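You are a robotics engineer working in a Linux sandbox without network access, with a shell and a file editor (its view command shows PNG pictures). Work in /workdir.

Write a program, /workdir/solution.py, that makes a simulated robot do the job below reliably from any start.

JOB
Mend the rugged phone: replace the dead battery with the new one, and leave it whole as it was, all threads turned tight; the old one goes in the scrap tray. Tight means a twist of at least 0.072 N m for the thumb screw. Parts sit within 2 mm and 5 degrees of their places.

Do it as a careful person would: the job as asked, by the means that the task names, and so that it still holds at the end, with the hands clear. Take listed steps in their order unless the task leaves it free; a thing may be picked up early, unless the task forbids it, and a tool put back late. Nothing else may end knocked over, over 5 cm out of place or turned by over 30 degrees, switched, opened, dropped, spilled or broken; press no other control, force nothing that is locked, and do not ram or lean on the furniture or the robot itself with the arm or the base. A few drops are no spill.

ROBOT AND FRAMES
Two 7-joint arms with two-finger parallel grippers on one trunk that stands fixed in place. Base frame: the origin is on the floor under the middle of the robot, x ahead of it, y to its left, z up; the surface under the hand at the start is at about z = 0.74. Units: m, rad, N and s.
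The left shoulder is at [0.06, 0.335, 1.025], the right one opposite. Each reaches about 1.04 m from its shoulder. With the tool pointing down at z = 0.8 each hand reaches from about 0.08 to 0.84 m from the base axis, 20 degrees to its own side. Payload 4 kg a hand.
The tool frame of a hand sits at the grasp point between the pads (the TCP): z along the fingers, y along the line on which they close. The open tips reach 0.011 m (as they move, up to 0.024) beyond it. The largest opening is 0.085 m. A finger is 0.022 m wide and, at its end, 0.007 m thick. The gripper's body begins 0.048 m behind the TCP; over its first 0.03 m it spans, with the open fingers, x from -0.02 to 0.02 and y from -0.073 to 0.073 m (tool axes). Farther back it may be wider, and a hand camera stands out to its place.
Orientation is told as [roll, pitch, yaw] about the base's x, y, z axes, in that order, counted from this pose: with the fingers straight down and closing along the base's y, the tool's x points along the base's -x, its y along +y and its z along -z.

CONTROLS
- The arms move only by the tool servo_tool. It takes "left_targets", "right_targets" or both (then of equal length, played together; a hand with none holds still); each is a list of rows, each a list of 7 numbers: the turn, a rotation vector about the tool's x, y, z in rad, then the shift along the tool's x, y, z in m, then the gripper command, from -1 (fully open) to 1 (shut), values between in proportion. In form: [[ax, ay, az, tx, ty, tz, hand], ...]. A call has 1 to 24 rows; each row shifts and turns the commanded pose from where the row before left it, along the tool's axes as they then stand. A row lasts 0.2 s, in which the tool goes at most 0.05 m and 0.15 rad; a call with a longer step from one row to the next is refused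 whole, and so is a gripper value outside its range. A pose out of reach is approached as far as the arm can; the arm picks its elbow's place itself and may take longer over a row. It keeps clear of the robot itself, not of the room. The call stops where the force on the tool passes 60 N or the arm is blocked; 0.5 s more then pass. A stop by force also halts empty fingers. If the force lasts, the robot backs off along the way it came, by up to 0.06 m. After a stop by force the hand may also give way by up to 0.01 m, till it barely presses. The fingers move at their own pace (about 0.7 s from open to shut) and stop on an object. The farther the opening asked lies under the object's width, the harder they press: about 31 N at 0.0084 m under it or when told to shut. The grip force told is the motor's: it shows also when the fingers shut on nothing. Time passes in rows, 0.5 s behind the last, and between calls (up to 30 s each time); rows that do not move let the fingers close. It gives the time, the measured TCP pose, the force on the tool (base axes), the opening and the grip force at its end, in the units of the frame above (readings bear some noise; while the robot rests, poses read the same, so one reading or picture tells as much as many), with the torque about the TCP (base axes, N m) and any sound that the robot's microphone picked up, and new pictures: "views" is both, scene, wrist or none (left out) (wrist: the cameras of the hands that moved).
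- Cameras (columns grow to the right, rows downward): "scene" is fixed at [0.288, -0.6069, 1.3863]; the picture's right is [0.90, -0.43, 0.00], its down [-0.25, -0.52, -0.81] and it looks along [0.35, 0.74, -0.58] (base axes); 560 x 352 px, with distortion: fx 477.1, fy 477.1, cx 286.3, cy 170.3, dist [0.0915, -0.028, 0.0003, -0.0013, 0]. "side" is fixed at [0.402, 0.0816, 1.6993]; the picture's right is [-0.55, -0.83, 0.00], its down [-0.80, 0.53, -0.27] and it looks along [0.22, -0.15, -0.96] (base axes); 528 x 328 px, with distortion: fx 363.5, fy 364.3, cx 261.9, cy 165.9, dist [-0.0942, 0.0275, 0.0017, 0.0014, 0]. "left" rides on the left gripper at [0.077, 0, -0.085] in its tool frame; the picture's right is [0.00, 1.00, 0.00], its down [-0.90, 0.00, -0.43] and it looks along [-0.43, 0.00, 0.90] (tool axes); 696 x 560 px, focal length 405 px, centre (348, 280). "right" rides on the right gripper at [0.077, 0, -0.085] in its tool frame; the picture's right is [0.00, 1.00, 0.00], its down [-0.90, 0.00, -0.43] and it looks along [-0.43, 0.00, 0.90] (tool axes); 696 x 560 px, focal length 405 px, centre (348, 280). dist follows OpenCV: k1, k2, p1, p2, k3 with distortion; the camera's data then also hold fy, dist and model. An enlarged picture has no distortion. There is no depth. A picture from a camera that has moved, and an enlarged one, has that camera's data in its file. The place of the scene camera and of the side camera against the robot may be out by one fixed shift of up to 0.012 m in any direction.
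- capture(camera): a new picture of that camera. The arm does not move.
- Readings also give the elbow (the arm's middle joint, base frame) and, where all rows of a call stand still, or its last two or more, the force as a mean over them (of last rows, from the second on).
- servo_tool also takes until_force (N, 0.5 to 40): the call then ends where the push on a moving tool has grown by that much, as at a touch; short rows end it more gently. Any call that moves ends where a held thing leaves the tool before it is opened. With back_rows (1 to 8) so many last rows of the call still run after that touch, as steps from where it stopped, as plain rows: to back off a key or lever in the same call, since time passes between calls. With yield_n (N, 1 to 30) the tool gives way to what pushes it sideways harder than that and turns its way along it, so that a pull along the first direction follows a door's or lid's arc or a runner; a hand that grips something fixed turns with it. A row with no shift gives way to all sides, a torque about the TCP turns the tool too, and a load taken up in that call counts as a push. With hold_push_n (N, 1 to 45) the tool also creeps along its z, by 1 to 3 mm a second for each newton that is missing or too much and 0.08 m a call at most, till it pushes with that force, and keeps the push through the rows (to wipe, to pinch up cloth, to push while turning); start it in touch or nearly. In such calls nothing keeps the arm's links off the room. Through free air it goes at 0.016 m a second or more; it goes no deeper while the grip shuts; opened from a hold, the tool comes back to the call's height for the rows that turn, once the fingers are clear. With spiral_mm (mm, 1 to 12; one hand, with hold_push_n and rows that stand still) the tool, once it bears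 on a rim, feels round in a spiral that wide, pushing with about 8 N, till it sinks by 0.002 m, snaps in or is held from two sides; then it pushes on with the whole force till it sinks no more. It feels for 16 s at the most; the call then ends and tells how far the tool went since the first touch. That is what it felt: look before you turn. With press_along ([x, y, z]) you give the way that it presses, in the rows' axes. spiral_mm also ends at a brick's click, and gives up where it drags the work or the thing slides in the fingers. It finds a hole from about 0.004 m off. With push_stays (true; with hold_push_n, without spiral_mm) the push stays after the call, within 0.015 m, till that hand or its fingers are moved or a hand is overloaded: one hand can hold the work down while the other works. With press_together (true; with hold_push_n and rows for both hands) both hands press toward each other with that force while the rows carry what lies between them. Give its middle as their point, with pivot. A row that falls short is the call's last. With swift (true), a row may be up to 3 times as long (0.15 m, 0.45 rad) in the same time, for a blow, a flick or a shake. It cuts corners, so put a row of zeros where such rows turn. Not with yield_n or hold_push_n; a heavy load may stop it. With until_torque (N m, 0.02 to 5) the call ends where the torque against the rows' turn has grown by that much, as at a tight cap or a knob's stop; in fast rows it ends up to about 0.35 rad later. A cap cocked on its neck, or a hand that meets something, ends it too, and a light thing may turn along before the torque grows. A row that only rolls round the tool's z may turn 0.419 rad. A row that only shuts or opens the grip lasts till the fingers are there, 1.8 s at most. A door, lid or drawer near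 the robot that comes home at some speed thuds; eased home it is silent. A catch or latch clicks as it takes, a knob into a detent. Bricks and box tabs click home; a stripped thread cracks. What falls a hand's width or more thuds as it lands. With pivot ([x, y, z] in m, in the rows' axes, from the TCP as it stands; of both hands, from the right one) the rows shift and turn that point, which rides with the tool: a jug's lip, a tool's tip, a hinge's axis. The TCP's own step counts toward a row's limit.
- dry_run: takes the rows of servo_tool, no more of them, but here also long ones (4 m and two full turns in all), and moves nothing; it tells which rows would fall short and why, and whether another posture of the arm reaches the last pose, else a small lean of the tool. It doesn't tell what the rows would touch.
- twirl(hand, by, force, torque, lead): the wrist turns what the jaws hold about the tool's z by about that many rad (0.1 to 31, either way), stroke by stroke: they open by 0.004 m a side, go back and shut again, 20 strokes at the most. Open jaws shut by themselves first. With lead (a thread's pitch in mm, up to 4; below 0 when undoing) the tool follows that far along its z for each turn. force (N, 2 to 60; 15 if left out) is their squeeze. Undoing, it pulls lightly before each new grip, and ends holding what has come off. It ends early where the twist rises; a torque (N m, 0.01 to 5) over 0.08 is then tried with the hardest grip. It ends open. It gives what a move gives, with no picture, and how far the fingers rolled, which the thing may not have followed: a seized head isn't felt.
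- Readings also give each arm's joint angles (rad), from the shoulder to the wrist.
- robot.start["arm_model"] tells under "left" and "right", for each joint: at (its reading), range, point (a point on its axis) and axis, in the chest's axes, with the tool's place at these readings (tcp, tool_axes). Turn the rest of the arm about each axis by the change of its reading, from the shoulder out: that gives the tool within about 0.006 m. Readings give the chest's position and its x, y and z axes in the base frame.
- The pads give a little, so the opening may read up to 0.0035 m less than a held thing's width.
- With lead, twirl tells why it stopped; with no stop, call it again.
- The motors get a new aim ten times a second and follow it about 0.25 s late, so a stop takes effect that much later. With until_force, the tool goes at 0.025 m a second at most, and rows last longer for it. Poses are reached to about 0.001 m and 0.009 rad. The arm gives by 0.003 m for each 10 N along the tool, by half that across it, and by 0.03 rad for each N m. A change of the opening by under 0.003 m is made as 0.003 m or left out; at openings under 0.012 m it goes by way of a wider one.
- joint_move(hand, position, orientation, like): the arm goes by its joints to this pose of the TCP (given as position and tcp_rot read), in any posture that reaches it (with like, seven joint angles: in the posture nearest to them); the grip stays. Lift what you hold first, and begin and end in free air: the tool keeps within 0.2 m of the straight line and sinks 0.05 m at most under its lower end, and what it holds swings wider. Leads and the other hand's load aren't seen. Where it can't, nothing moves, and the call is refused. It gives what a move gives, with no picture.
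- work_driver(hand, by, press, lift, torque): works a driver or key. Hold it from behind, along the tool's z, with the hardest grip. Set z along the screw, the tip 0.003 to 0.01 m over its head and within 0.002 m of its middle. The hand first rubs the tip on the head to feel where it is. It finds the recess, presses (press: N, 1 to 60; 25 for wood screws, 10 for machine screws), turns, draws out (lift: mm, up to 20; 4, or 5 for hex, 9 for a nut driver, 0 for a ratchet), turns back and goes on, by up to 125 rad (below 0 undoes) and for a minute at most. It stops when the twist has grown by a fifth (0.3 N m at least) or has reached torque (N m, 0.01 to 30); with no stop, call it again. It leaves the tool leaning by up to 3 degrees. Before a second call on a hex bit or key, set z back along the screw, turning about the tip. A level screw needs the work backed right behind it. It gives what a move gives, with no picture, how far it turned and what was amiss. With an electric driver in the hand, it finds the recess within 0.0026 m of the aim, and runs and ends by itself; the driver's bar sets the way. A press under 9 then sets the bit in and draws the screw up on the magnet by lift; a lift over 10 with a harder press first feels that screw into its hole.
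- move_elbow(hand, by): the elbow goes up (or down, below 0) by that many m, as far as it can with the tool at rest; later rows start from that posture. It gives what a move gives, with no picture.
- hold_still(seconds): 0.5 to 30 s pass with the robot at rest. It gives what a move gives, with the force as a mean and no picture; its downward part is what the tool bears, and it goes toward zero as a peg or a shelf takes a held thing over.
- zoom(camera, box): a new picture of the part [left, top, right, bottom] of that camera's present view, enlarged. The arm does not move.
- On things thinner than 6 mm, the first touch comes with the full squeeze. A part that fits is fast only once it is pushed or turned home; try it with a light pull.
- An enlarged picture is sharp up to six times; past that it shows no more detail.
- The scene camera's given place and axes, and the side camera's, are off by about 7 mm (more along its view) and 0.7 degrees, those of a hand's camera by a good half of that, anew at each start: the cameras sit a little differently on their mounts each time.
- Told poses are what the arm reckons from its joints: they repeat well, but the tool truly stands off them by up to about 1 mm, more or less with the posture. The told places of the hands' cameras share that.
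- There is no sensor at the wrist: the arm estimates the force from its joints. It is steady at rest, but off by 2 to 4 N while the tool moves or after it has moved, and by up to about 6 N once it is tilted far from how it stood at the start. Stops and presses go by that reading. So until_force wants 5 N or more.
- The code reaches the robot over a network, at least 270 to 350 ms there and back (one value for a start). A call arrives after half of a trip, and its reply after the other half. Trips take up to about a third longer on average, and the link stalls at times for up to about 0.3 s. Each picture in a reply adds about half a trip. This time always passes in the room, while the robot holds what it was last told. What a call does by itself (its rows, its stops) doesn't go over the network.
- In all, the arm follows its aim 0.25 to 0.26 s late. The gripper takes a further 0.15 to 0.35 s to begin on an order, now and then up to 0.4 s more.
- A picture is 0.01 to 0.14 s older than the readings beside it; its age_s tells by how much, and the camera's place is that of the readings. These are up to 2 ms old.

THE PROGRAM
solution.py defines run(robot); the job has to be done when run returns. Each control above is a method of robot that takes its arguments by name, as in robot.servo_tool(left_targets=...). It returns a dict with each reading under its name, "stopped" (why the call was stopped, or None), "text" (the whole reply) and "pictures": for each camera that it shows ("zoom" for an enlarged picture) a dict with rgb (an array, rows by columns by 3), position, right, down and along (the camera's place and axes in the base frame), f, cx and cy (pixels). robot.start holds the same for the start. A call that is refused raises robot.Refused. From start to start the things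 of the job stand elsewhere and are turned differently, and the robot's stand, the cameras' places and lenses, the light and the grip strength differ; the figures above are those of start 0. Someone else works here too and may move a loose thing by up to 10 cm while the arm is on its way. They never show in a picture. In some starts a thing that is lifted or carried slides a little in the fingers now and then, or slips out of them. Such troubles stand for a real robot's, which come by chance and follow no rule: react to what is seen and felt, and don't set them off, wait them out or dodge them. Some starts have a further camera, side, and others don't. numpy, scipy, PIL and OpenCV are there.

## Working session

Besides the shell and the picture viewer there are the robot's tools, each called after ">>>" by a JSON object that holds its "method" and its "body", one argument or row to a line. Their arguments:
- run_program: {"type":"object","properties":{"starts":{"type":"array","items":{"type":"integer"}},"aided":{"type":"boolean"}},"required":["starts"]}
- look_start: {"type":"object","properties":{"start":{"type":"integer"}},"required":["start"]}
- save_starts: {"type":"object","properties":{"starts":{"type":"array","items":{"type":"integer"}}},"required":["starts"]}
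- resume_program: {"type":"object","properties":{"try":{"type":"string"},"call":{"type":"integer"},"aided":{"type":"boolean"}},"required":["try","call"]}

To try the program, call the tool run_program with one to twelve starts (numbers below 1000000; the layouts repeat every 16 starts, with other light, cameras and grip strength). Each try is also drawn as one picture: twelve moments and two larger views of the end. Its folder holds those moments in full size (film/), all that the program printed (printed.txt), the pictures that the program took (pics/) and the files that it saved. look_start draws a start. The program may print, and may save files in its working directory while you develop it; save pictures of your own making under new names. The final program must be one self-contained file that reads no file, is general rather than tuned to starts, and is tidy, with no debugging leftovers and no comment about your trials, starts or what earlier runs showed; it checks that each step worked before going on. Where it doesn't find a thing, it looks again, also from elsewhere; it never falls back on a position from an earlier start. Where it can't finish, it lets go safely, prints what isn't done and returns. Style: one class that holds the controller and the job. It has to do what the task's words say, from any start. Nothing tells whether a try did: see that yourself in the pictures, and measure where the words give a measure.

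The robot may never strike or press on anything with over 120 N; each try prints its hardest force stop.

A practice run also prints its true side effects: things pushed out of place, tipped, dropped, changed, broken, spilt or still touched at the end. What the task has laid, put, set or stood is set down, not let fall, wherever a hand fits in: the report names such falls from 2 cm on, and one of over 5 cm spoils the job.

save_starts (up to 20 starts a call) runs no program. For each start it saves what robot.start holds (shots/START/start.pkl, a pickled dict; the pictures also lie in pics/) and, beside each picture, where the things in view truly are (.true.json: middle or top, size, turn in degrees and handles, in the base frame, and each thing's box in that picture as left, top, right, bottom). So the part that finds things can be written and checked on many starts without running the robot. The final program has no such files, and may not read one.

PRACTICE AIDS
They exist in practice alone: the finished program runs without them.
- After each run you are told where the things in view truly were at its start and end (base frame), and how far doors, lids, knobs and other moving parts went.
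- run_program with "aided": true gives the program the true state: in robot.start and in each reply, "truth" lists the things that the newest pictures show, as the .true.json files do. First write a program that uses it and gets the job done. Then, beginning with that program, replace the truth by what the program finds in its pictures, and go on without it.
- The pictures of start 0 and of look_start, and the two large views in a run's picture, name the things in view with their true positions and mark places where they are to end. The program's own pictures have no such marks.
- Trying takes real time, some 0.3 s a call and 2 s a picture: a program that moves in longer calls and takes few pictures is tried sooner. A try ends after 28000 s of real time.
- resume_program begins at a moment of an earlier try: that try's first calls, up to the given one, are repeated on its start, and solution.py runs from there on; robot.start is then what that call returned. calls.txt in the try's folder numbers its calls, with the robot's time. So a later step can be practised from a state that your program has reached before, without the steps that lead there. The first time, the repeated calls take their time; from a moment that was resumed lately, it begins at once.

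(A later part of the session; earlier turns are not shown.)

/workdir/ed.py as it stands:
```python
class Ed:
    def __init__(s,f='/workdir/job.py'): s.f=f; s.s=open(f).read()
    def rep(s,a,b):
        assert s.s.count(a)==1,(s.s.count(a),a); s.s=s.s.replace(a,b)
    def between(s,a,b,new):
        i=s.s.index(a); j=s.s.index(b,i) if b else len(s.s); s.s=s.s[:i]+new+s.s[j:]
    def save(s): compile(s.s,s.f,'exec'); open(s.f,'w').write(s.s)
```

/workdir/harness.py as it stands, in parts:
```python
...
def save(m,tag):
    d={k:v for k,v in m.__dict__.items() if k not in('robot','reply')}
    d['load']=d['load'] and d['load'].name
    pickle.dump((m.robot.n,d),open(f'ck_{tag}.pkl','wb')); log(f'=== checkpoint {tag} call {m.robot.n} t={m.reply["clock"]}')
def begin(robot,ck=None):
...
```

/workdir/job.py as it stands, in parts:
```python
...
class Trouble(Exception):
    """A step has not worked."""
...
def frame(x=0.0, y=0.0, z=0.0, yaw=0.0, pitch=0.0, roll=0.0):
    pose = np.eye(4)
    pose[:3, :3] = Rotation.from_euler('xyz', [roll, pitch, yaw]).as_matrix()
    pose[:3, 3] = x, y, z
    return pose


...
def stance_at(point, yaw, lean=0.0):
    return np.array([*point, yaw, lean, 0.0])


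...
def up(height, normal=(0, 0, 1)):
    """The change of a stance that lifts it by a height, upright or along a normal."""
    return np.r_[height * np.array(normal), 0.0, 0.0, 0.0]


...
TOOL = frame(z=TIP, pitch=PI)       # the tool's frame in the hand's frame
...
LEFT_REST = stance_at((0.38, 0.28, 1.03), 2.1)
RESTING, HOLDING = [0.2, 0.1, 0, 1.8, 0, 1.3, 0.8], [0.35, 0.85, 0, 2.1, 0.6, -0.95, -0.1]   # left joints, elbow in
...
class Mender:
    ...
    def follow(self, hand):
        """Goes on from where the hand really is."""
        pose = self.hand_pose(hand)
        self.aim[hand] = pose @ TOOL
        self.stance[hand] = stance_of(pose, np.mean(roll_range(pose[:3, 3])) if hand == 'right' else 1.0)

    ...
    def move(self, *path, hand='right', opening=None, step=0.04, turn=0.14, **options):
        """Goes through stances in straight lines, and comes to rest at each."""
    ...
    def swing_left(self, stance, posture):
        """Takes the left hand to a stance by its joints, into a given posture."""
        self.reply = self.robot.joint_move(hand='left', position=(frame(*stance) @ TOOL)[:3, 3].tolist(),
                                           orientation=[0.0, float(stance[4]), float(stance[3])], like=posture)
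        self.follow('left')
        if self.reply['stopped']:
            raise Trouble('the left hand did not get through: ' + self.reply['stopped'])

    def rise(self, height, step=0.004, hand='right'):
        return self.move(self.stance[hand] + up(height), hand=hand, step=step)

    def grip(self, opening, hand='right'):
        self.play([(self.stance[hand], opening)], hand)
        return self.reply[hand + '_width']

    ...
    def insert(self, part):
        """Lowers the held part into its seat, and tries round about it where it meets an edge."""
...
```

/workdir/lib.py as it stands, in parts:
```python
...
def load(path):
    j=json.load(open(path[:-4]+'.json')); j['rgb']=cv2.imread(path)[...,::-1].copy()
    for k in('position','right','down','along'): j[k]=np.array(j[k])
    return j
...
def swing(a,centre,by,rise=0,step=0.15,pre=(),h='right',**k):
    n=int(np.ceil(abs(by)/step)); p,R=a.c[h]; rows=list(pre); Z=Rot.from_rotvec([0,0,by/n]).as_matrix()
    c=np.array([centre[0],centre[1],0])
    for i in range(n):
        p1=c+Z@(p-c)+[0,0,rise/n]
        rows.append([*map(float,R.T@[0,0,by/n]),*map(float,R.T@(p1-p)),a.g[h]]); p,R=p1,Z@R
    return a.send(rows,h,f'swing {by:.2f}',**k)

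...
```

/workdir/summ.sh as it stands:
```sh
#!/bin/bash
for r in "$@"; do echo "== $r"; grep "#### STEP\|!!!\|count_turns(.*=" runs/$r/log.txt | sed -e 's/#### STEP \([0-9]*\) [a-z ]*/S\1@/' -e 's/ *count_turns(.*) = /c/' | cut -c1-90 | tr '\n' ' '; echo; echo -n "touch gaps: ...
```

```bash
cd /workdir && ./summ.sh 039_start16 039_start24 039_start25 039_start27 039_start31; sed -n 1,75p runs/039_start19/log.txt | grep -v "match\|spot\|recogn" | cut -c1-330 | head -32
```

```text
== 039_start16
S0@0.0 S1@40.2 c0.0000 c4.7147 S2@225.1 c0.0000 c5.0000 S3@333.9 S4@369.1 S5@416.5 S6@452.3 S7@506.7 S8@554.6 S9@611.5 S10@656.4 !!! Trouble: the cover slipped out of the fingers. S11@728.4 c4.7425 c0.3350 S12@918.7 c5.1420 c0.2850 
touch gaps: | S3 6.2 -0.2 | S4 0.4 0.3 -0.2 | S5 2.7 -0.3 | S6 0.2 -0.3 | S7 0.2 13.2 0.1 | S8 0.4 0.9 1.6 | S9 0.5 5.6 1.4 | S10 0.5 -2.4 0.8 | S11 
offsets: 0.2 -0.2 0.6 0.4 0.0 -0.0 0.3 0.3 0.2 0.0 -0.2 0.7 -0.0 
heard: pop'] heard: pop'] heard: snap'] heard: snap'] 
== 039_start24
S0@0.0 S1@43.9 c0.0000 c5.1430 S2@156.9 c0.0000 c4.7145 S3@260.4 S4@294.0 S5@340.9 S6@376.0 S7@430.8 S8@516.7 S9@554.0 S10@592.5 S11@626.4 c4.7141 c-0.0002 S12@738.8 c4.9999 c-0.1429 
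touch gaps: | S3 6.5 -0.2 | S4 0.5 0.2 0.9 | S5 3.3 -0.2 | S6 0.2 -0.1 | S7 0.9 1.0 -0.8 13.3 0.2 | S8 0.4 0.9 | S9 -0.6 1.3 | S10 0.4 0.2 | S11 
offsets: 0.5 -0.0 0.2 0.3 -0.2 0.7 -0.0 0.9 0.0 0.8 0.0 0.3 -0.0 
heard: pop'] heard: pop'] heard: snap'] heard: snap'] 
== 039_start25
S0@0.0 S1@42.0 c0.0000 c5.1566 S2@207.7 c0.0000 c4.8580 S3@314.4 !!! Trouble: the cover slipped out of the fingers. S4@354.4 S5@401.9 S6@437.3 S7@493.3 S8@544.0 S9@584.5 S10@622.7 S11@656.9 c5.0068 c-0.2884 S12@822.0 c4.5664 c-0.2908 
touch gaps: | S3 6.7 | S4 0.8 0.7 0.0 | S5 3.6 0.1 | S6 0.4 -0.1 | S7 0.4 5.0 0.5 | S8 0.3 1.5 | S9 0.3 1.8 | S10 0.3 0.0 | S11 
offsets: 0.4 0.1 0.1 0.2 -0.1 -0.0 0.3 0.3 0.3 0.0 0.0 -0.0 
heard: pop'] heard: pop'] heard: snap'] heard: snap'] 
== 039_start27
S0@0.0 S1@41.0 c0.0000 c4.8571 S2@235.6 c0.0000 c5.0000 S3@346.2 S4@381.2 S5@428.8 S6@466.0 S7@521.6 !!! Trouble: the new battery slipped out of the fingers. S8@641.9 S9@691.4 S10@744.5 S11@778.6 c5.6196 c0.2994 S12@1015.8 c5.1437 c0.1432 
touch gaps: | S3 6.2 -0.3 | S4 0.6 0.3 0.2 | S5 3.2 2.0 | S6 0.2 0.2 | S7 -0.7 -5.5 -0.4 0.4 12.7 -0.0 | S8 -1.9 2.3 2.3 2.1 | S9 -0.0 5.3 6.0 5.2 1.3 | S10 0.4 0.0 | S11 
offsets: 0.9 0.2 0.2 0.1 0.2 0.2 0.1 -0.0 0.3 -0.0 0.9 -0.0 -0.0 0.2 0.0 
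heard: pop'] heard: pop'] heard: snap'] heard: snap'] 
== 039_start31
S0@0.0 S1@41.7 c0.0000 c5.1769 S2@228.9 c0.0000 c5.1427 S3@340.5 S4@375.6 S5@425.1 S6@460.9 S7@518.1 S8@623.2 S9@663.0 S10@718.7 S11@752.6 c5.0136 c0.3198 S12@959.5 c4.9998 c-0.0001 
touch gaps: | S3 6.1 -0.2 | S4 0.9 0.3 -0.1 | S5 3.2 -0.2 | S6 0.4 -0.2 | S7 7.4 7.3 0.4 0.5 -0.3 0.3 | S8 0.6 1.3 | S9 0.3 5.4 5.3 5.4 1.4 | S10 0.5 0.1 | S11 
offsets: 0.2 -0.1 0.4 0.5 -0.2 0.2 -0.0 -0.1 0.3 0.3 0.0 0.0 0.4 0.0 
heard: pop'] heard: pop'] heard: snap'] heard: snap'] 
#### STEP 0 find the phone 0.0
  >survey()
      [1] l9  t=2.7 p=[0.3796, 0.2802, 1.0539] e=[-0.4  0.2 -0.1] r=[0.002, 0.004, 2.098] F=[-0.3, -1.2, 0.2] Tz=0.19 w=0.0 g=29.3 elb=[0.08, 0.333, 1.4452] j7=0.895  
      [2] r10  t=5.6 p=[0.5734, -0.0537, 0.9836] e=[-0.4  0.1 -0.4] r=[-0.004, 0.002, 0.056] F=[0.1, -1.6, 0.3] Tz=0.1 w=0.0852 g=0.1   
      [3] capture
      [4] r6  t=12.7 p=[0.5405, -0.173, 0.9079] e=[-0.2 -0.3 -0.2] r=[-0.002, -0.002, -0.005] F=[1.5, -0.2, 1.1] Tz=0.02 w=0.0852 g=0.0   
      [5] capture
      [6] r6  t=16.3 p=[0.6245, -0.1227, 0.8382] e=[0.4 0.  0.1] r=[-0.002, -0.004, -0.004] F=[0.0, -1.8, -0.2] Tz=0.16 w=0.0852 g=0.2   
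      [7] capture
      [8] r7  t=20.2 p=[0.6239, -0.1237, 0.8379] e=[ 5.1  4.3 -0.3] r=[-0.005, -0.002, -0.274] F=[1.8, -2.8, 0.4] Tz=0.1 w=0.0852 g=0.0   ['right hand out of reach, approached as far as the arm can: row 1 (row 1: joint 7 at its end (1 is at the shoulder); short by 0.001']
      [9] capture
      [10] r14  t=22.5 p=[0.6239, -0.1236, 0.8382] e=[ 5.1 -6.3  0.1] r=[-0.004, -0.002, -0.272] F=[2.0, -2.4, 0.7] Tz=0.11 w=0.0852 g=0.0   ['right hand out of reach, approached as far as the arm can: row 1 (row 1: joint 7 at its end (1 is at the shoulder); short by 0.001']
      [11] capture
      [12] r10  t=25.0 p=[0.6239, -0.1236, 0.8383] e=[ 21.4  29.1 -39.9] r=[-0.004, -0.002, -0.272] F=[2.0, -2.5, 0.6] Tz=0.12 w=0.0852 g=0.1   ['right hand out of reach, approached as far as the arm can: row 1 (row 1: joint 7 at its end (1 is at the shoulder); short by 0.008']
      [13] capture
      [14] r10  t=27.6 p=[0.6239, -0.1236, 0.8383] e=[10.5 -0.9  0.1] r=[-0.004, -0.002, -0.272] F=[2.0, -2.7, 0.7] Tz=0.11 w=0.0852 g=0.0   ['right hand out of reach, approached as far as the arm can: row 1 (row 1: joint 7 at its end (1 is at the shoulder); short by 0.001']
      [15] capture
  >feel([ 0.6187 -0.1228  0.7716])
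      [16] r10  t=30.8 p=[0.6239, -0.1236, 0.8382] e=[ 5.2 -0.7 35.6] r=[-0.004, -0.002, -0.279] F=[0.6, -1.5, 0.9] Tz=0.11 w=0.0 g=28.7   ['right hand out of reach, approached as far as the arm can: row 1 (row 1: joint 7 at its end (1 is at the shoulder); short by 0.002']
!!! Trouble: the right hand did not get through: out of reach.
  >let_go()
  >release()
      [17] r1  t=32.1 p=[0.6239, -0.1236, 0.8382] e=[0. 0. 0.] r=[-0.004, -0.002, -0.279] F=[0.6, -1.4, 0.9] Tz=0.11 w=0.0081 g=0.1   
      [18] r5  t=34.7 p=[0.6234, -0.1241, 0.8503] e=[-0.5 -0.6  0.1] r=[-0.003, -0.002, -0.27] F=[1.1, -1.0, 1.1] Tz=-0.06 w=0.0081 g=0.0   
  >survey()
      [19] l2  t=36.0 p=[0.3798, 0.2801, 1.0539] e=[-0.2  0.1 -0.1] r=[0.002, 0.002, 2.103] F=[-0.7, -0.9, 1.2] Tz=-0.01 w=0.0 g=29.0 elb=[0.0811, 0.3329, 1.445] j7=0.888  
      [20] r7  t=39.1 p=[0.5735, -0.0541, 0.9845] e=[-0.4 -0.4  0.5] r=[0.0, 0.002, 0.054] F=[0.6, -3.7, 0.3] Tz=-0.03 w=0.0852 g=0.0   
      [21] capture
      [22] r6  t=45.9 p=[0.5398, -0.1732, 0.9077] e=[-0.6 -0.3 -0.5] r=[0.007, 0.0, -0.002] F=[2.0, -1.2, 0.7] Tz=0.21 w=0.0852 g=0.2   
      [23] capture
      [24] r6  t=49.4 p=[0.6234, -0.1224, 0.8382] e=[-0.5  0.5  0. ] r=[0.007, 0.0, -0.002] F=[1.2, -2.2, 1.7] Tz=0.07 w=0.0852 g=0.0   
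      [25] capture
```

```bash
cd /workdir && ls shots | tr '\n' ' '; python - <<'EOF'
import pickle,glob,re
for f in sorted(glob.glob('shots/*/start.pkl'),key=lambda s:int(s.split('/')[1])):
    d=pickle.load(open(f,'rb'))
    print(f.split('/')[1],d['right_position'],d['right_tcp_rot'],d['right_joint angles'],d['right_elbow'],d['left_joint angles'][6], d['left_position'])
print([ (j['range']) for j in d['arm_model']['right']['joints']] if 'joints' in d['arm_model']['right'] else d['arm_model']['right'])
EOF
```

```text
0 1 10 11 12 13 14 15 2 3 4 5 6 7 8 9 0 [0.4269, -0.1708, 1.0807] [0.0, 0.0, 0.0] [-0.173, 0.3, -0.789, 1.484, 0.213, 1.445, 2.52] [0.177, -0.3579, 1.4282] 2.541 [0.5167, 0.168, 1.0393]
1 [0.504, -0.2036, 1.0389] [0.0, 0.0, 0.0] [-0.243, 0.504, -0.85, 1.391, 0.375, 1.412, 2.539] [0.2513, -0.385, 1.3961] 2.648 [0.5025, 0.2064, 1.0333]
2 [0.5141, -0.177, 1.0413] [0.0, 0.0, 0.0] [-0.15, 0.538, -0.817, 1.321, 0.386, 1.443, 2.499] [0.2681, -0.3689, 1.3889] 2.71 [0.4847, 0.2452, 1.0311]
3 [0.4319, -0.33, 1.0831] [0.0, -0.002, 0.0] [2.122, -0.679, 1.358, 1.609, 0.665, 1.672, 2.4] [0.2051, -0.5447, 1.3561] 2.475 [0.5207, 0.1552, 0.9923]
4 [0.4686, -0.274, 1.033] [0.002, 0.0, 0.0] [-0.686, 0.653, -1.433, 1.562, 0.648, 1.494, 2.37] [0.2482, -0.4971, 1.363] 2.445 [0.4287, 0.1664, 1.0896]
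5 [0.4795, -0.2555, 1.0665] [0.0, 0.0, 0.0] [-0.593, 0.609, -1.367, 1.435, 0.595, 1.567, 2.409] [0.2501, -0.4702, 1.373] 2.719 [0.4938, 0.2261, 1.0533]
6 [0.5116, -0.1839, 1.0164] [0.0, 0.0, 0.0] [-0.169, 0.539, -0.801, 1.4, 0.386, 1.363, 2.503] [0.268, -0.3729, 1.388] 2.602 [0.4274, 0.1701, 1.0988]
7 [0.4299, -0.1637, 1.0827] [0.002, -0.002, 0.0] [-0.147, 0.311, -0.784, 1.464, 0.22, 1.454, 2.503] [0.1821, -0.3552, 1.427] 2.601 [0.4263, 0.173, 1.0736]
8 [0.4758, -0.2623, 1.029] [0.0, 0.0, 0.0] [-0.6, 0.572, -1.251, 1.545, 0.546, 1.422, 2.457] [0.2379, -0.4639, 1.3821] 2.524 [0.433, 0.1568, 1.0968]
9 [0.4447, -0.1163, 1.096] [0.0, -0.002, 0.0] [0.136, 0.354, -0.555, 1.318, 0.185, 1.518, 2.47] [0.2029, -0.3171, 1.421] 2.59 [0.501, 0.2104, 1.055]
10 [0.4216, -0.1829, 1.0812] [0.0, -0.002, 0.0] [-0.365, 0.34, -1.042, 1.51, 0.295, 1.459, 2.456] [0.1829, -0.3861, 1.423] 2.429 [0.4932, 0.2284, 1.0573]
11 [0.4686, -0.2768, 1.0505] [0.0, -0.002, 0.0] [-0.689, 0.618, -1.417, 1.522, 0.611, 1.522, 2.414] [0.2372, -0.4901, 1.3719] 2.484 [0.5154, 0.172, 0.9919]
12 [0.4344, -0.1499, 1.0561] [0.0, 0.0, 0.002] [-0.059, 0.337, -0.707, 1.504, 0.22, 1.382, 2.482] [0.1949, -0.345, 1.4232] 2.752 [0.4086, 0.2093, 1.0977]
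13 [0.5101, -0.1877, 1.0035] [0.002, -0.002, 0.0] [-0.229, 0.574, -0.897, 1.438, 0.45, 1.342, 2.45] [0.2769, -0.388, 1.3809] 2.36 [0.4343, 0.1515, 1.0919]
14 [0.5033, -0.205, 1.0485] [0.001, -0.002, 0.0] [-0.3, 0.532, -0.969, 1.37, 0.433, 1.457, 2.492] [0.257, -0.4, 1.3901] 2.648 [0.4246, 0.1758, 1.0851]
15 [0.5048, -0.2015, 1.0158] [0.0, -0.002, 0.002] [-0.29, 0.56, -0.955, 1.442, 0.459, 1.374, 2.463] [0.2681, -0.4002, 1.3838] 2.581 [0.4708, 0.2728, 1.061]
{'at': [-0.29042, 0.56095, -0.9547, 1.44094, 0.45972, 1.37305, 2.46214], 'range': [[-3.05433, 3.05433], [-2.19911, 2.19911], [-3.05433, 3.05433], [0.03491, 2.53073], [-3.05433, 3.05433], [-2.04204, 2.04204], [-3.05433, 3.05433]], 'point': [[0.06, -0.33, -0.1284], [0.0585, -0.3352, 0.0], [0.1639, -0.3733, 0.1781], [0.2679, -0.4006, 0.3591], [0.4237, -0.2672, 0.3212], [0.5044, -0.2018, 0.3005], [0.5046, -0.2016, 0.133]], 'axis': [[0.0, 0.0, 1.0], [0.2863, 0.9581, 0.0], [-0.5097, 0.1523, -0.8468], [-0.4967, 0.7516, 0.4341], [-0.7627, -0.6167, 0.1951], [-0.6289, 0.7775, -0.0011], [-0.0018, 0.0, 1.0]], 'slides': [False, False, False, False, False, False, False], 'tcp': [0.5048, -0.2016, -0.009], 'tool_axes': [[-1.0, -0.0006, -0.0018], [-0.0006, 1.0, 0.0], [0.0018, 0.0, -1.0]]}
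```

>>> {"method": "save_starts", "body": {
  "starts": [19]
}}

```text
shots/19: start.pkl, pics/000_scene.true.json, pics/000_right.true.json, pics/000_left.true.json, pics/000_side.true.json
```

```bash
cd /workdir && python - <<'EOF'
import pickle,glob,re
d=pickle.load(open('shots/19/start.pkl','rb'))
print(d['right_position'],d['right_tcp_rot'],d['right_joint angles'],d['right_elbow'],d['left_joint angles'], d['left_position'])
for f in sorted(glob.glob('shots/*/start.pkl'),key=lambda s:int(s.split('/')[1])):
    d=pickle.load(open(f,'rb')); print(f.split('/')[1],d['left_joint angles'])
EOF
grep -m1 "out of reach" runs/039_start19/log.txt | cut -c150-; cat > solution.py <<'EOF'
import sys; sys.path.insert(0,'/workdir')
import harness
from harness import *
def run(robot):
    print(robot.start['right_joint angles'], robot.start['right_elbow'], robot.start['right_position'],robot.start['right_tcp_rot'])
EOF
```

```text
[0.5123, -0.3617, 1.0195] [0.0, 0.0, 0.0] [0.536, 0.469, 0.944, 1.511, -0.384, 1.358, -2.705] [0.2311, -0.237, 1.398] [0.258, 0.368, -0.41, 1.335, 0.145, 1.468, 2.482] [0.4489, 0.1007, 1.0773]
0 [-0.061, 0.517, -0.681, 1.309, 0.319, 1.424, 2.541]
1 [-0.122, 0.442, -0.607, 1.417, 0.251, 1.361, 2.648]
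2 [-0.276, 0.393, -0.684, 1.511, 0.253, 1.326, 2.71]
3 [-0.047, 0.576, -0.696, 1.386, 0.37, 1.312, 2.475]
4 [-0.251, 0.347, -0.955, 1.447, 0.283, 1.491, 2.445]
5 [-0.145, 0.391, -0.565, 1.412, 0.208, 1.401, 2.719]
6 [0.002, 0.253, -0.541, 1.435, 0.129, 1.491, 2.602]
7 [-0.024, 0.257, -0.559, 1.513, 0.138, 1.41, 2.601]
8 [-0.051, 0.3, -0.674, 1.407, 0.187, 1.497, 2.524]
9 [-0.227, 0.466, -0.791, 1.367, 0.328, 1.442, 2.59]
10 [-0.456, 0.581, -1.201, 1.396, 0.539, 1.52, 2.429]
11 [-0.112, 0.562, -0.742, 1.426, 0.382, 1.3, 2.484]
12 [0.03, 0.154, -0.358, 1.536, 0.052, 1.463, 2.752]
13 [-0.244, 0.408, -1.045, 1.405, 0.353, 1.525, 2.36]
14 [0.065, 0.23, -0.428, 1.492, 0.096, 1.442, 2.648]
15 [-0.604, 0.473, -1.157, 1.487, 0.433, 1.461, 2.581]
19 [0.258, 0.368, -0.41, 1.335, 0.145, 1.468, 2.482]
d out of reach, approached as far as the arm can: row 1 (row 1: joint 7 at its end (1 is at the shoulder); short by 0.001']
```

>>> {"method": "resume_program", "body": {
  "try": "039_start19",
  "call": 6
}}

```text
start 19: the program ran to its end; ended at 16 s after 0 calls; force stops 0; side effects: none; picture: runs/041_start19/film.png
truly, at the start (base frame, m): new battery middle [0.663, -0.332, 0.747], turned -57.0 degrees; back cover middle [0.619, -0.12, 0.769], turned -90.0 degrees; thumb screw middle [0.56, -0.12, 0.775], turned -90.0 degrees; thumb screw middle [0.678, -0.12, 0.775], turned -90.0 degrees; fix scrap top [0.618, 0.07, 0.744], turned -90.0 degrees; scrap tray middle [0.618, 0.07, 0.755], turned -90.0 degrees; rugged phone middle [0.628, -0.12, 0.762], turned -90.0 degrees
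truly, at the end (base frame, m): new battery middle [0.663, -0.332, 0.747], turned -57.0 degrees; back cover middle [0.619, -0.12, 0.769], turned -90.0 degrees; thumb screw middle [0.56, -0.12, 0.775], turned -90.0 degrees; thumb screw middle [0.678, -0.12, 0.775], turned -90.0 degrees; fix scrap top [0.618, 0.07, 0.744], turned -90.0 degrees; rugged phone middle [0.628, -0.12, 0.762], turned -90.0 degrees; scrap tray middle [0.618, 0.07, 0.755], turned -90.0 degrees; leaflet middle [0.87, 0.004, 0.873], turned -90.0 degrees
[0.838, 1.119, 1.189, 1.211, -1.007, 1.407, -2.908] [0.3223, -0.0529, 1.2039] [0.6244, -0.1229, 0.8382] [-0.002, -0.004, -0.003]
```

```bash
cd /workdir && python - <<'EOF'
from ed import Ed
e=Ed()
e.between("LEFT_REST = ","\n\ndef tip_rise",'''LEFT_REST, RIGHT_READY = stance_at((0.38, 0.28, 1.03), 2.1), stance_at((0.48, -0.22, 1.02), -0.2)
LEFT_RESTING = [0.2, 0.1, 0, 1.8, 0, 1.3, 0.8]                  # joint angles
LEFT_HOLDING = [0.35, 0.85, 0, 2.1, 0.6, -0.95, -0.1]           # elbow in, clear of the wall
RIGHT_WORKING = [-0.3, 0.5, -0.95, 1.45, 0.42, 1.42, 2.3]       # elbow out, the wrist free to roll
''')
e.between("    def swing_left","    def rise(",'''    def swing(self, hand, stance, posture):
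        """Takes a hand to a stance by its joints, into a given posture."""
        self.reply = self.robot.joint_move(hand=hand, position=(frame(*stance) @ TOOL)[:3, 3].tolist(),
                                           orientation=[0.0, float(stance[4]), float(stance[3])], like=posture)
        self.follow(hand)
        if self.reply['stopped']:
            raise Trouble(f'the {hand} hand did not get through: ' + self.reply['stopped'])

''')
e.rep("self.swing_left(on_rim + up(0.08), HOLDING)","self.swing('left', on_rim + up(0.08), LEFT_HOLDING)")
e.rep("self.swing_left(LEFT_REST, RESTING)","self.swing('left', LEFT_REST, LEFT_RESTING)")
e.rep('''        self.move(LEFT_REST, hand='left', opening=0.0, step=0.05, turn=0.3, swift=True)
''','')
e.rep('''    def survey(self):''','''    def get_ready(self):
        """Brings both arms from whatever posture they have into the one that the job needs."""
        self.swing('left', LEFT_REST, LEFT_RESTING)
        self.grip(0.0, 'left')
        self.swing('right', RIGHT_READY, RIGHT_WORKING)

    def survey(self):''')
e.rep('''        return [('find the phone', self.survey),''','''        return [('get the arms ready', self.get_ready), ('find the phone', self.survey),''')
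e.save()
EOF
cat > solution.py <<'EOF'
import sys; sys.path.insert(0,'/workdir')
import harness
from harness import *
def run(robot):
    m=begin(robot); s=robot.start
    print('L',s['left_joint angles'],'R',s['right_joint angles'])
    try: m.get_ready()
    except Exception as x: print('X',x)
    r=m.reply
    print('L',r['left_joint angles'],'R',r['right_joint angles'],r['clock'])
EOF
```

```text
(no output)
```

>>> {"method": "save_starts", "body": {
  "starts": [35,51,67,83,99,115,20,36,52,21,37,40,56,43,59,26,42,17,33,22]
}}

```text
shots/35: start.pkl, pics/000_scene.true.json, pics/000_right.true.json, pics/000_left.true.json, pics/000_side.true.json
shots/51: start.pkl, pics/000_scene.true.json, pics/000_right.true.json, pics/000_left.true.json, pics/000_side.true.json
shots/67: start.pkl, pics/000_scene.true.json, pics/000_right.true.json, pics/000_left.true.json, pics/000_side.true.json
shots/83: start.pkl, pics/000_scene.true.json, pics/000_right.true.json, pics/000_left.true.json, pics/000_side.true.json
shots/99: start.pkl, pics/000_scene.true.json, pics/000_right.true.json, pics/000_left.true.json, pics/000_side.true.json
shots/115: start.pkl, pics/000_scene.true.json, pics/000_right.true.json, pics/000_left.true.json, pics/000_side.true.json
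shots/20: start.pkl, pics/000_scene.true.json, pics/000_right.true.json, pics/000_left.true.json, pics/000_side.true.json
shots/36: start.pkl, pics/000_scene.true.json, pics/000_right.true.json, pics/000_left.true.json, pics/000_side.true.json
shots/52: start.pkl, pics/000_scene.true.json, pics/000_right.true.json, pics/000_left.true.json, pics/000_side.true.json
shots/21: start.pkl, pics/000_scene.true.json, pics/000_right.true.json, pics/000_left.true.json, pics/000_side.true.json
shots/37: start.pkl, pics/000_scene.true.json, pics/000_right.true.json, pics/000_left.true.json, pics/000_side.true.json
shots/40: start.pkl, pics/000_scene.true.json, pics/000_right.true.json, pics/000_left.true.json, pics/000_side.true.json
shots/56: start.pkl, pics/000_scene.true.json, pics/000_right.true.json, pics/000_left.true.json, pics/000_side.true.json
shots/43: start.pkl, pics/000_scene.true.json, pics/000_right.true.json, pics/000_left.true.json, pics/000_side.true.json
shots/59: start.pkl, pics/000_scene.true.json, pics/000_right.true.json, pics/000_left.true.json, pics/000_side.true.json
shots/26: start.pkl, pics/000_scene.true.json, pics/000_right.true.json, pics/000_left.true.json, pics/000_side.true.json
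shots/42: start.pkl, pics/000_scene.true.json, pics/000_right.true.json, pics/000_left.true.json, pics/000_side.true.json
shots/17: start.pkl, pics/000_scene.true.json, pics/000_right.true.json, pics/000_left.true.json, pics/000_side.true.json
shots/33: start.pkl, pics/000_scene.true.json, pics/000_right.true.json, pics/000_left.true.json, pics/000_side.true.json
shots/22: start.pkl, pics/000_scene.true.json, pics/000_right.true.json, pics/000_left.true.json, pics/000_side.true.json
```

```bash
cd /workdir && python - <<'EOF'
import pickle,glob,re,json
for f in sorted(glob.glob('shots/*/start.pkl'),key=lambda s:(int(s.split('/')[1])%16,int(s.split('/')[1]))):
    n=int(f.split('/')[1])
    if n<16 and n!=3: continue
    d=pickle.load(open(f,'rb'))
    t={}
    for g in glob.glob(f'shots/{n}/pics/*.true.json'):
        j=json.load(open(g)); j=j['things'] if isinstance(j,dict) and 'things' in j else j
        for x in j: t[x['name']]=x
    print(n,n%16,d['right_position'][:2],[round(a,1) for a in d['right_joint angles']],[round(a,1) for a in d['left_joint angles']],t['back cover']['centre'][:2],t.get('new battery',{}).get('centre'),t.get('new battery',{}).get('yaw'),t.get('scrap tray',{}).get('centre'))
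EOF
```

```text
17 1 [0.4871, -0.2409] [-0.5, 0.5, -1.2, 1.4, 0.5, 1.6, 2.5] [-0.1, 0.3, -0.7, 1.5, 0.2, 1.4, 2.5] [0.619, -0.02] [0.627, -0.193, 0.747] -125.0 [0.618, 0.17, 0.755]
33 1 [0.5058, -0.1992] [-0.3, 0.5, -0.9, 1.4, 0.4, 1.4, 2.5] [0.1, 0.2, -0.4, 1.4, 0.1, 1.5, 2.6] [0.619, -0.02] [0.627, -0.194, 0.747] -125.0 [0.618, 0.17, 0.755]
3 3 [0.4319, -0.33] [2.1, -0.7, 1.4, 1.6, 0.7, 1.7, 2.4] [-0.0, 0.6, -0.7, 1.4, 0.4, 1.3, 2.5] [0.619, -0.12] [0.663, -0.331, 0.747] -57.0 [0.618, 0.07, 0.755]
19 3 [0.5123, -0.3617] [0.5, 0.5, 0.9, 1.5, -0.4, 1.4, -2.7] [0.3, 0.4, -0.4, 1.3, 0.1, 1.5, 2.5] [0.619, -0.12] [0.663, -0.332, 0.747] -57.0 [0.618, 0.07, 0.755]
35 3 [0.4683, -0.2763] [-0.7, 0.6, -1.4, 1.5, 0.6, 1.6, 2.5] [0.3, 0.4, -0.4, 1.2, 0.2, 1.5, 2.5] [0.619, -0.12] [0.663, -0.331, 0.747] -57.0 [0.618, 0.07, 0.755]
51 3 [0.4624, -0.2861] [-0.7, 0.5, -1.4, 1.4, 0.5, 1.6, 2.5] [0.0, 0.4, -0.7, 1.5, 0.2, 1.4, 2.4] [0.619, -0.12] [0.663, -0.331, 0.747] -57.0 [0.618, 0.07, 0.755]
67 3 [0.4754, -0.2647] [-0.6, 0.6, -1.3, 1.5, 0.6, 1.5, 2.4] [0.2, 0.6, -0.5, 1.2, 0.3, 1.4, 2.5] [0.619, -0.12] [0.663, -0.331, 0.747] -57.0 [0.618, 0.07, 0.755]
83 3 [0.4647, -0.282] [-0.7, 0.5, -1.3, 1.4, 0.5, 1.6, 2.5] [-0.0, 0.4, -0.7, 1.4, 0.3, 1.4, 2.4] [0.619, -0.12] [0.663, -0.331, 0.747] -57.0 [0.618, 0.07, 0.755]
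99 3 [0.46, -0.2904] [-0.8, 0.7, -1.5, 1.6, 0.7, 1.5, 2.4] [0.4, 0.5, -0.3, 1.4, 0.1, 1.3, 2.4] [0.619, -0.12] [0.663, -0.331, 0.747] -57.0 [0.618, 0.07, 0.755]
115 3 [0.4511, -0.3029] [-0.8, 0.6, -1.5, 1.6, 0.6, 1.5, 2.4] [-0.1, 0.6, -0.7, 1.4, 0.4, 1.3, 2.5] [0.619, -0.12] [0.663, -0.331, 0.747] -57.0 [0.618, 0.07, 0.755]
20 4 [0.474, -0.2654] [-0.6, 0.6, -1.3, 1.6, 0.6, 1.4, 2.4] [0.0, 0.6, -0.7, 1.3, 0.4, 1.4, 2.4] [0.719, -0.07] [0.747, -0.286, 0.747] -65.0 [0.718, 0.12, 0.755]
36 4 [0.4855, -0.318] [-0.7, 0.5, -1.1, 1.6, 0.5, 1.3, 2.7] [-0.0, 0.6, -0.7, 1.4, 0.4, 1.3, 2.5] [0.719, -0.07] [0.747, -0.286, 0.747] -65.0 [0.718, 0.12, 0.755]
52 4 [0.4222, -0.1826] [-0.4, 0.3, -1.0, 1.5, 0.3, 1.4, 2.5] [0.1, 0.6, -0.6, 1.2, 0.3, 1.4, 2.5] [0.719, -0.07] [0.747, -0.286, 0.747] -65.0 [0.718, 0.12, 0.755]
21 5 [0.4721, -0.2694] [-0.6, 0.6, -1.3, 1.5, 0.5, 1.5, 2.5] [-0.2, 0.5, -0.7, 1.4, 0.3, 1.4, 2.6] [0.619, -0.02] [0.652, -0.176, 0.747] -78.0 [0.618, 0.17, 0.755]
37 5 [0.4911, -0.2329] [-0.4, 0.6, -1.0, 1.6, 0.5, 1.3, 2.5] [-0.2, 0.6, -0.9, 1.4, 0.5, 1.3, 2.4] [0.619, -0.02] [0.652, -0.176, 0.747] -78.0 [0.618, 0.17, 0.755]
22 6 [0.4855, -0.2438] [-0.5, 0.6, -1.2, 1.5, 0.5, 1.4, 2.4] [-0.1, 0.4, -0.5, 1.4, 0.2, 1.4, 2.7] [0.619, -0.02] [0.654, -0.189, 0.747] -86.0 [0.618, 0.17, 0.755]
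40 8 [0.4652, -0.2812] [-0.7, 0.7, -1.5, 1.6, 0.7, 1.5, 2.4] [-0.1, 0.5, -0.7, 1.3, 0.3, 1.4, 2.5] [0.619, -0.07] [0.589, -0.229, 0.753] -102.0 [0.618, 0.12, 0.755]
56 8 [0.4864, -0.2425] [-0.5, 0.5, -1.2, 1.4, 0.5, 1.5, 2.5] [-0.1, 0.5, -0.7, 1.3, 0.3, 1.4, 2.6] [0.619, -0.07] [0.589, -0.229, 0.753] -102.0 [0.618, 0.12, 0.755]
26 10 [0.5313, -0.2606] [-0.5, 0.7, -1.1, 1.4, 0.6, 1.4, 2.5] [-0.0, 0.5, -0.6, 1.3, 0.3, 1.4, 2.6] [0.619, -0.02] [0.635, -0.201, 0.747] -87.0 [0.618, 0.17, 0.755]
42 10 [0.5008, -0.2112] [-0.3, 0.5, -1.0, 1.4, 0.4, 1.4, 2.5] [-0.2, 0.5, -0.9, 1.3, 0.4, 1.5, 2.5] [0.619, -0.02] [0.635, -0.201, 0.747] -87.0 [0.618, 0.17, 0.755]
43 11 [0.5234, -0.3456] [-0.7, 0.7, -1.2, 1.4, 0.6, 1.5, 2.6] [0.1, 0.3, -0.5, 1.5, 0.2, 1.4, 2.5] [0.719, -0.07] [0.767, -0.273, 0.747] -122.0 [0.718, 0.12, 0.755]
59 11 [0.4198, -0.1879] [-0.3, 0.3, -0.9, 1.5, 0.2, 1.4, 2.5] [0.0, 0.5, -0.6, 1.3, 0.3, 1.4, 2.5] [0.719, -0.07] [0.767, -0.273, 0.747] -122.0 [0.718, 0.12, 0.755]
```

>>> {"method": "run_program", "body": {
  "starts": [3,19,36,15],
  "aided": true
}}

```text
start 3: the program ran to its end; ended at 15 s after 3 calls; force stops 0; side effects: none; picture: runs/043_start3/film.png
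truly, at the start (base frame, m): new battery middle [0.663, -0.331, 0.747], turned -57.0 degrees; back cover middle [0.619, -0.12, 0.769], turned -90.0 degrees; thumb screw middle [0.56, -0.12, 0.775], turned -90.0 degrees; thumb screw middle [0.678, -0.12, 0.775], turned -90.0 degrees; fix scrap top [0.618, 0.07, 0.744], turned -90.0 degrees; scrap tray middle [0.618, 0.07, 0.755], turned -90.0 degrees; rugged phone middle [0.628, -0.12, 0.762], turned -90.0 degrees; leaflet middle [0.87, 0.005, 0.873], turned -90.0 degrees
truly, at the end (base frame, m): new battery middle [0.663, -0.331, 0.747], turned -57.0 degrees; back cover middle [0.619, -0.12, 0.769], turned -90.0 degrees; thumb screw middle [0.56, -0.12, 0.775], turned -90.0 degrees; thumb screw middle [0.678, -0.12, 0.775], turned -90.0 degrees; fix scrap top [0.618, 0.07, 0.744], turned -90.0 degrees; rugged phone middle [0.628, -0.12, 0.762], turned -90.0 degrees; scrap tray middle [0.618, 0.07, 0.755], turned -90.0 degrees
L [-0.047, 0.576, -0.696, 1.386, 0.37, 1.312, 2.475] R [2.122, -0.679, 1.358, 1.609, 0.665, 1.672, 2.4]
L [0.038, 0.052, -0.12, 1.782, 0.007, 1.307, 0.881] R [-0.363, 0.461, -0.955, 1.471, 0.375, 1.4, 2.34] 15.1

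start 19: the program ran to its end; ended at 23 s after 3 calls; force stops 0; side effects: none; picture: runs/043_start19/film.png
truly, at the start (base frame, m): new battery middle [0.663, -0.332, 0.747], turned -57.0 degrees; back cover middle [0.619, -0.12, 0.769], turned -90.0 degrees; thumb screw middle [0.56, -0.12, 0.775], turned -90.0 degrees; thumb screw middle [0.678, -0.12, 0.775], turned -90.0 degrees; fix scrap top [0.618, 0.07, 0.744], turned -90.0 degrees; scrap tray middle [0.618, 0.07, 0.755], turned -90.0 degrees; rugged phone middle [0.628, -0.12, 0.762], turned -90.0 degrees
truly, at the end (base frame, m): new battery middle [0.663, -0.332, 0.747], turned -57.0 degrees; back cover middle [0.619, -0.12, 0.769], turned -90.0 degrees; thumb screw middle [0.56, -0.12, 0.775], turned -90.0 degrees; thumb screw middle [0.678, -0.12, 0.775], turned -90.0 degrees; fix scrap top [0.618, 0.07, 0.744], turned -90.0 degrees; rugged phone middle [0.628, -0.12, 0.762], turned -90.0 degrees; scrap tray middle [0.618, 0.07, 0.755], turned -90.0 degrees
L [0.258, 0.368, -0.41, 1.335, 0.145, 1.468, 2.482] R [0.536, 0.469, 0.944, 1.511, -0.384, 1.358, -2.705]
L [0.113, 0.047, -0.04, 1.785, 0.003, 1.307, 0.89] R [-0.358, 0.461, -0.949, 1.471, 0.377, 1.401, 2.334] 23.1

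start 36: the program ran to its end; ended at 10 s after 3 calls; force stops 0; side effects: none; picture: runs/043_start36/film.png
truly, at the start (base frame, m): new battery middle [0.747, -0.286, 0.747], turned -65.0 degrees; back cover middle [0.719, -0.07, 0.769], turned -90.0 degrees; thumb screw middle [0.66, -0.07, 0.775], turned -90.0 degrees; thumb screw middle [0.778, -0.07, 0.775], turned -90.0 degrees; fix scrap top [0.718, 0.12, 0.744], turned -90.0 degrees; scrap tray middle [0.718, 0.12, 0.755], turned -90.0 degrees; rugged phone middle [0.728, -0.07, 0.762], turned -90.0 degrees
truly, at the end (base frame, m): new battery middle [0.747, -0.286, 0.747], turned -65.0 degrees; back cover middle [0.719, -0.07, 0.769], turned -90.0 degrees; thumb screw middle [0.66, -0.07, 0.775], turned -90.0 degrees; thumb screw middle [0.778, -0.07, 0.775], turned -90.0 degrees; fix scrap top [0.718, 0.12, 0.744], turned -90.0 degrees; rugged phone middle [0.728, -0.07, 0.762], turned -90.0 degrees
L [-0.005, 0.583, -0.668, 1.353, 0.36, 1.328, 2.471] R [-0.661, 0.52, -1.072, 1.58, 0.468, 1.321, 2.67]
L [0.044, 0.056, -0.113, 1.777, 0.007, 1.314, 0.885] R [-0.363, 0.473, -0.97, 1.464, 0.391, 1.414, 2.327] 9.5

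start 15: the program ran to its end; ended at 10 s after 3 calls; force stops 0; side effects: none; picture: runs/043_start15/film.png
truly, at the start (base frame, m): new battery middle [0.664, -0.176, 0.747], turned -92.0 degrees; back cover middle [0.669, 0.03, 0.769], turned -90.0 degrees; thumb screw middle [0.61, 0.03, 0.775], turned -90.0 degrees; thumb screw middle [0.728, 0.03, 0.775], turned -90.0 degrees; fix scrap top [0.668, 0.22, 0.744], turned -90.0 degrees; scrap tray middle [0.668, 0.22, 0.755], turned -90.0 degrees; rugged phone middle [0.678, 0.03, 0.762], turned -90.0 degrees
truly, at the end (base frame, m): new battery middle [0.664, -0.176, 0.747], turned -92.0 degrees; back cover middle [0.669, 0.03, 0.769], turned -90.0 degrees; thumb screw middle [0.61, 0.03, 0.775], turned -90.0 degrees; thumb screw middle [0.728, 0.03, 0.775], turned -90.0 degrees; fix scrap top [0.668, 0.22, 0.744], turned -90.0 degrees; scrap tray middle [0.668, 0.22, 0.755], turned -90.0 degrees; rugged phone middle [0.678, 0.03, 0.762], turned -90.0 degrees
L [-0.604, 0.473, -1.157, 1.487, 0.433, 1.461, 2.581] R [-0.29, 0.56, -0.955, 1.442, 0.459, 1.374, 2.463]
L [0.012, 0.054, -0.147, 1.778, 0.009, 1.312, 0.883] R [-0.358, 0.459, -0.944, 1.47, 0.37, 1.401, 2.344] 9.4
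```

```bash
cd /workdir && awk '/#### STEP 3 /,/#### STEP 4 /' runs/039_start25/log.txt | grep -v "spot(" | cut -c1-250 | tail -32; echo ======; awk '/#### STEP 10 /,/#### STEP 11 /' runs/039_start16/log.txt | grep -v "spot(\|match(" | cut -c1-230 | head -60
```

```text
      [87] r1  t=334.2 p=[0.6194, 0.0296, 0.79] e=[ 0.2 -0.3 -0.2] r=[0.016, 0.005, -3.133] F=[0.1, -0.3, 2.3] Tz=0.0 w=0.058 g=43.5   
  >lift(cover, (0.6192,0.0299,0.7747)y0.2t0.0, (0.0000,0.0000,0.0000)y-180.0t0)
  >load_offset()
      [88] capture
    load_offset() = 0.0004
      [89] r6  t=336.9 p=[0.6198, 0.0295, 0.7984] e=[ 0.6 -0.4  0.2] r=[0.018, 0.007, -3.133] F=[0.9, -0.1, 0.7] Tz=0.05 w=0.058 g=43.4   
    take(cover, (0.6192,0.0299,0.7747)y0.2t0.0, -3.1416, 0) = True
  >put_down()
      [90] r12  t=340.2 p=[0.4447, -0.1427, 0.8128] e=[ 0.5 -0.9  0.4] r=[0.012, 0.009, -3.133] F=[1.5, 0.0, 0.4] Tz=-0.01 w=0.058 g=43.5   
      [91] r2  t=341.4 p=[0.4453, -0.1429, 0.7806] e=[ 1.1 -1.2  0.5] r=[0.012, 0.009, -3.133] F=[1.7, -0.1, 0.3] Tz=0.05 w=0.0468 g=0.1  row 2 (right hand): the held thing left the tool; the commanded pose is now the measured one 
  >lose_load()
!!! Trouble: the cover slipped out of the fingers.
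  >let_go()
  >release()
      [92] r1  t=342.9 p=[0.4453, -0.1429, 0.7808] e=[0.  0.  0.2] r=[0.012, 0.009, -3.133] F=[1.7, -0.2, 0.4] Tz=0.05 w=0.0548 g=0.0   
      [93] r5  t=344.7 p=[0.4449, -0.1431, 0.7927] e=[-0.4 -0.2  0.1] r=[0.012, 0.009, -3.133] F=[1.0, 0.5, -0.3] Tz=-0.11 w=0.0548 g=0.1   
  >remove(cover)
  >find(cover)
  >seek(cover, [ 0.4455 -0.1432     nan])
  >free_phone()
      [94] r13  t=348.9 p=[0.379, -0.1474, 0.9591] e=[-0.4 -0.1  0.2] r=[0.002, 0.0, 0.063] F=[1.4, 0.0, 2.0] Tz=0.06 w=0.0848 g=0.2   
      [95] capture
    match(view, cover, (0.4455,-0.1432,0.7548)y-0.0t0.0) = [(0.4456,-0.1431,0.7508)y0.7t0.0, 0.9530] cpu0.3
    recognise(view, cover, (0.4455,-0.1432,0.7548)y-0.0t0.0, 0.2000) = (0.4456,-0.1431,0.7508)y0.7t0.0 cpu1.3
  >measure(cover, (0.4456,-0.1431,0.7508)y0.7t0.0)
      [96] r11  t=354.4 p=[0.4398, -0.1439, 0.8158] e=[-0.4 -0.7  0. ] r=[-0.004, 0.0, -3.129] F=[1.4, 0.6, 1.7] Tz=0.09 w=0.0848 g=0.1   
      [97] capture
    measure(cover, (0.4456,-0.1431,0.7508)y0.7t0.0) = (0.4456,-0.1436,0.7508)y0.6t0.0
    seek(cover, [ 0.4455 -0.1432     nan]) = (0.4456,-0.1436,0.7508)y0.6t0.0
    find(cover) = (0.4456,-0.1436,0.7508)y0.6t0.0
=== checkpoint 3 call 97 t=354.4
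#### STEP 4 take off the bracket 354.4
======
#### STEP 10 put in the cover 656.4
  >install(cover)
  >measure_phone(-3.1416)
      [252] r7  t=659.6 p=[0.6642, -0.0192, 0.8349] e=[-0.3 -0.2  0.1] r=[-0.016, 0.0, 3.136] F=[0.4, -0.7, -0.5] Tz=0.25 w=0.0851 g=0.1   
      [253] capture
    measure_phone(-3.1416) = view
  >fetch(cover)
  >find(cover)
  >measure(cover, (0.4959,-0.1895,0.7510)y0.1t0.3)
      [254] r8  t=662.8 p=[0.4894, -0.1894, 0.8137] e=[-1.1  0.1 -2.3] r=[-0.011, 0.004, 3.138] F=[-1.1, 1.0, 0.2] Tz=0.09 w=0.0851 g=0.1   
      [255] capture
    measure(cover, (0.4959,-0.1895,0.7510)y0.1t0.3) = (0.4957,-0.1895,0.7510)y0.0t0.3
    find(cover) = (0.4957,-0.1895,0.7510)y0.0t0.3
  >take(cover, (0.4957,-0.1895,0.7510)y0.0t0.3, -3.1416)
      [256] r6  t=665.4 p=[0.4952, -0.1881, 0.7911] e=[-0.5  1.3 -1.5] r=[-0.011, 0.004, 3.138] F=[0.4, -0.9, 0.2] Tz=0.32 w=0.0672 g=0.0   
      [257] r5 {'until_force': 8} t=667.2 p=[0.4955, -0.1892, 0.7739] e=[-0.2  0.3 -0.9] r=[-0.011, 0.004, 3.138] F=[0.3, -0.7, 1.7] Tz=0.25 w=0.0672 g=0.1   
      [258] r15 {'until_force': 6} t=670.5 p=[0.4959, -0.1887, 0.7574] e=[0.2 0.8 9.5] r=[-0.009, 0.002, 3.138] F=[-1.2, 0.6, 2.9] Tz=0.22 w=0.0672 g=0.2  row 12 (right hand): FORCE; the commanded pose now lies on the row's line, 
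    touch([ 0.4957 -0.1895  0.7329], [0. 0. 1.]) = 0.0005
      [259] r6  t=672.5 p=[0.4959, -0.1891, 0.7659] e=[-0.   0.4 -0.1] r=[-0.011, 0.004, 3.138] F=[-0.6, -0.8, -1.6] Tz=0.14 w=0.0672 g=0.1   
      [260] r1  t=674.6 p=[0.4959, -0.1891, 0.7659] e=[-0.   0.4 -0.1] r=[-0.012, 0.004, 3.138] F=[-0.9, -0.8, -1.6] Tz=0.17 w=0.0579 g=37.6   
  >lift(cover, (0.4960,-0.1895,0.7515)y0.0t0.0, (0.0000,0.0000,0.0000)y-180.0t)
  >load_offset()
      [261] capture
    load_offset() = -0.0002
      [262] r6  t=677.2 p=[0.4962, -0.1887, 0.774] e=[0.3 0.8 0. ] r=[-0.012, 0.004, 3.138] F=[-1.2, -1.0, -2.2] Tz=0.24 w=0.0579 g=37.6   
    take(cover, (0.4957,-0.1895,0.7510)y0.0t0.3, -3.1416) = True
  >insert(cover)
      [263] r12  t=679.3 p=[0.5764, -0.1103, 0.8139] e=[-92.9 -91.1   1.1] r=[-0.008, -0.002, 3.138] F=[0.3, -0.2, -0.5] Tz=0.23 w=0.0474 g=0.1  row 6 (right hand): the held thing left the tool; the commanded pose is now the measu
  >lose_load()
!!! Trouble: the cover slipped out of the fingers.
  >let_go()
  >release()
      [264] r1  t=680.5 p=[0.5763, -0.1103, 0.8138] e=[-0.1  0.  -0.1] r=[-0.008, -0.002, 3.138] F=[0.2, 0.8, -1.1] Tz=0.2 w=0.056 g=0.0   
      [265] r5  t=682.5 p=[0.5764, -0.1106, 0.8259] e=[-0.  -0.2  0. ] r=[-0.008, -0.002, 3.138] F=[-2.4, -1.2, -1.0] Tz=0.1 w=0.056 g=0.1   
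  >install(cover)
  >find(cover)
  >seek(cover, [ 0.5764 -0.1101     nan])
  >free_phone()
      [266] r13  t=687.0 p=[0.5097, -0.1113, 0.9595] e=[-0.4 -0.5  0.2] r=[0.002, -0.003, 0.01] F=[-0.8, -1.5, -0.3] Tz=0.22 w=0.0848 g=0.0   
      [267] capture
    recognise(view, cover, (0.5764,-0.1101,0.7552)y0.0t0.0, 0.2000) = (0.5397,-0.1538,0.7562)y0.2t0.0 cpu1.9
  >measure(cover, (0.5397,-0.1538,0.7562)y0.2t0.0)
      [268] r11  t=693.0 p=[0.5343, -0.1534, 0.8212] e=[ 0.   0.4 -0.1] r=[0.0, 0.004, -3.136] F=[-0.2, -0.3, 0.2] Tz=-0.04 w=0.0848 g=0.0   
      [269] capture
    recognise(view, cover, (0.5397,-0.1538,0.7562)y0.2t0.0, 0.0500) = (0.5409,-0.1541,0.7538)y0.4t2.9 cpu1.6
    measure(cover, (0.5397,-0.1538,0.7562)y0.2t0.0) = (0.5409,-0.1541,0.7538)y0.4t2.9
    seek(cover, [ 0.5764 -0.1101     nan]) = (0.5409,-0.1541,0.7538)y0.4t2.9
    find(cover) = (0.5409,-0.1541,0.7538)y0.4t2.9
  >measure_phone(-3.1416)
      [270] r9  t=698.0 p=[0.664, -0.0196, 0.8349] e=[-0.1 -0.4  0.1] r=[0.0, 0.002, -3.136] F=[-0.3, -0.9, -1.1] Tz=0.18 w=0.0848 g=0.0   
      [271] capture
    measure_phone(-3.1416) = view
  >fetch(cover)
  >find(cover)
  >measure(cover, (0.5409,-0.1541,0.7538)y0.4t2.9)
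      [272] r7  t=700.9 p=[0.5352, -0.1539, 0.8189] e=[-0.3  0.2  0. ] r=[0.0, 0.004, -3.136] F=[-0.1, -0.5, 0.6] Tz=0.2 w=0.0848 g=0.1   
      [273] capture
    measure(cover, (0.5409,-0.1541,0.7538)y0.4t2.9) = (0.5406,-0.1544,0.7538)y0.4t2.9
    find(cover) = (0.5406,-0.1544,0.7538)y0.4t2.9
  >take(cover, (0.5406,-0.1544,0.7538)y0.4t2.9, -3.1416)
```

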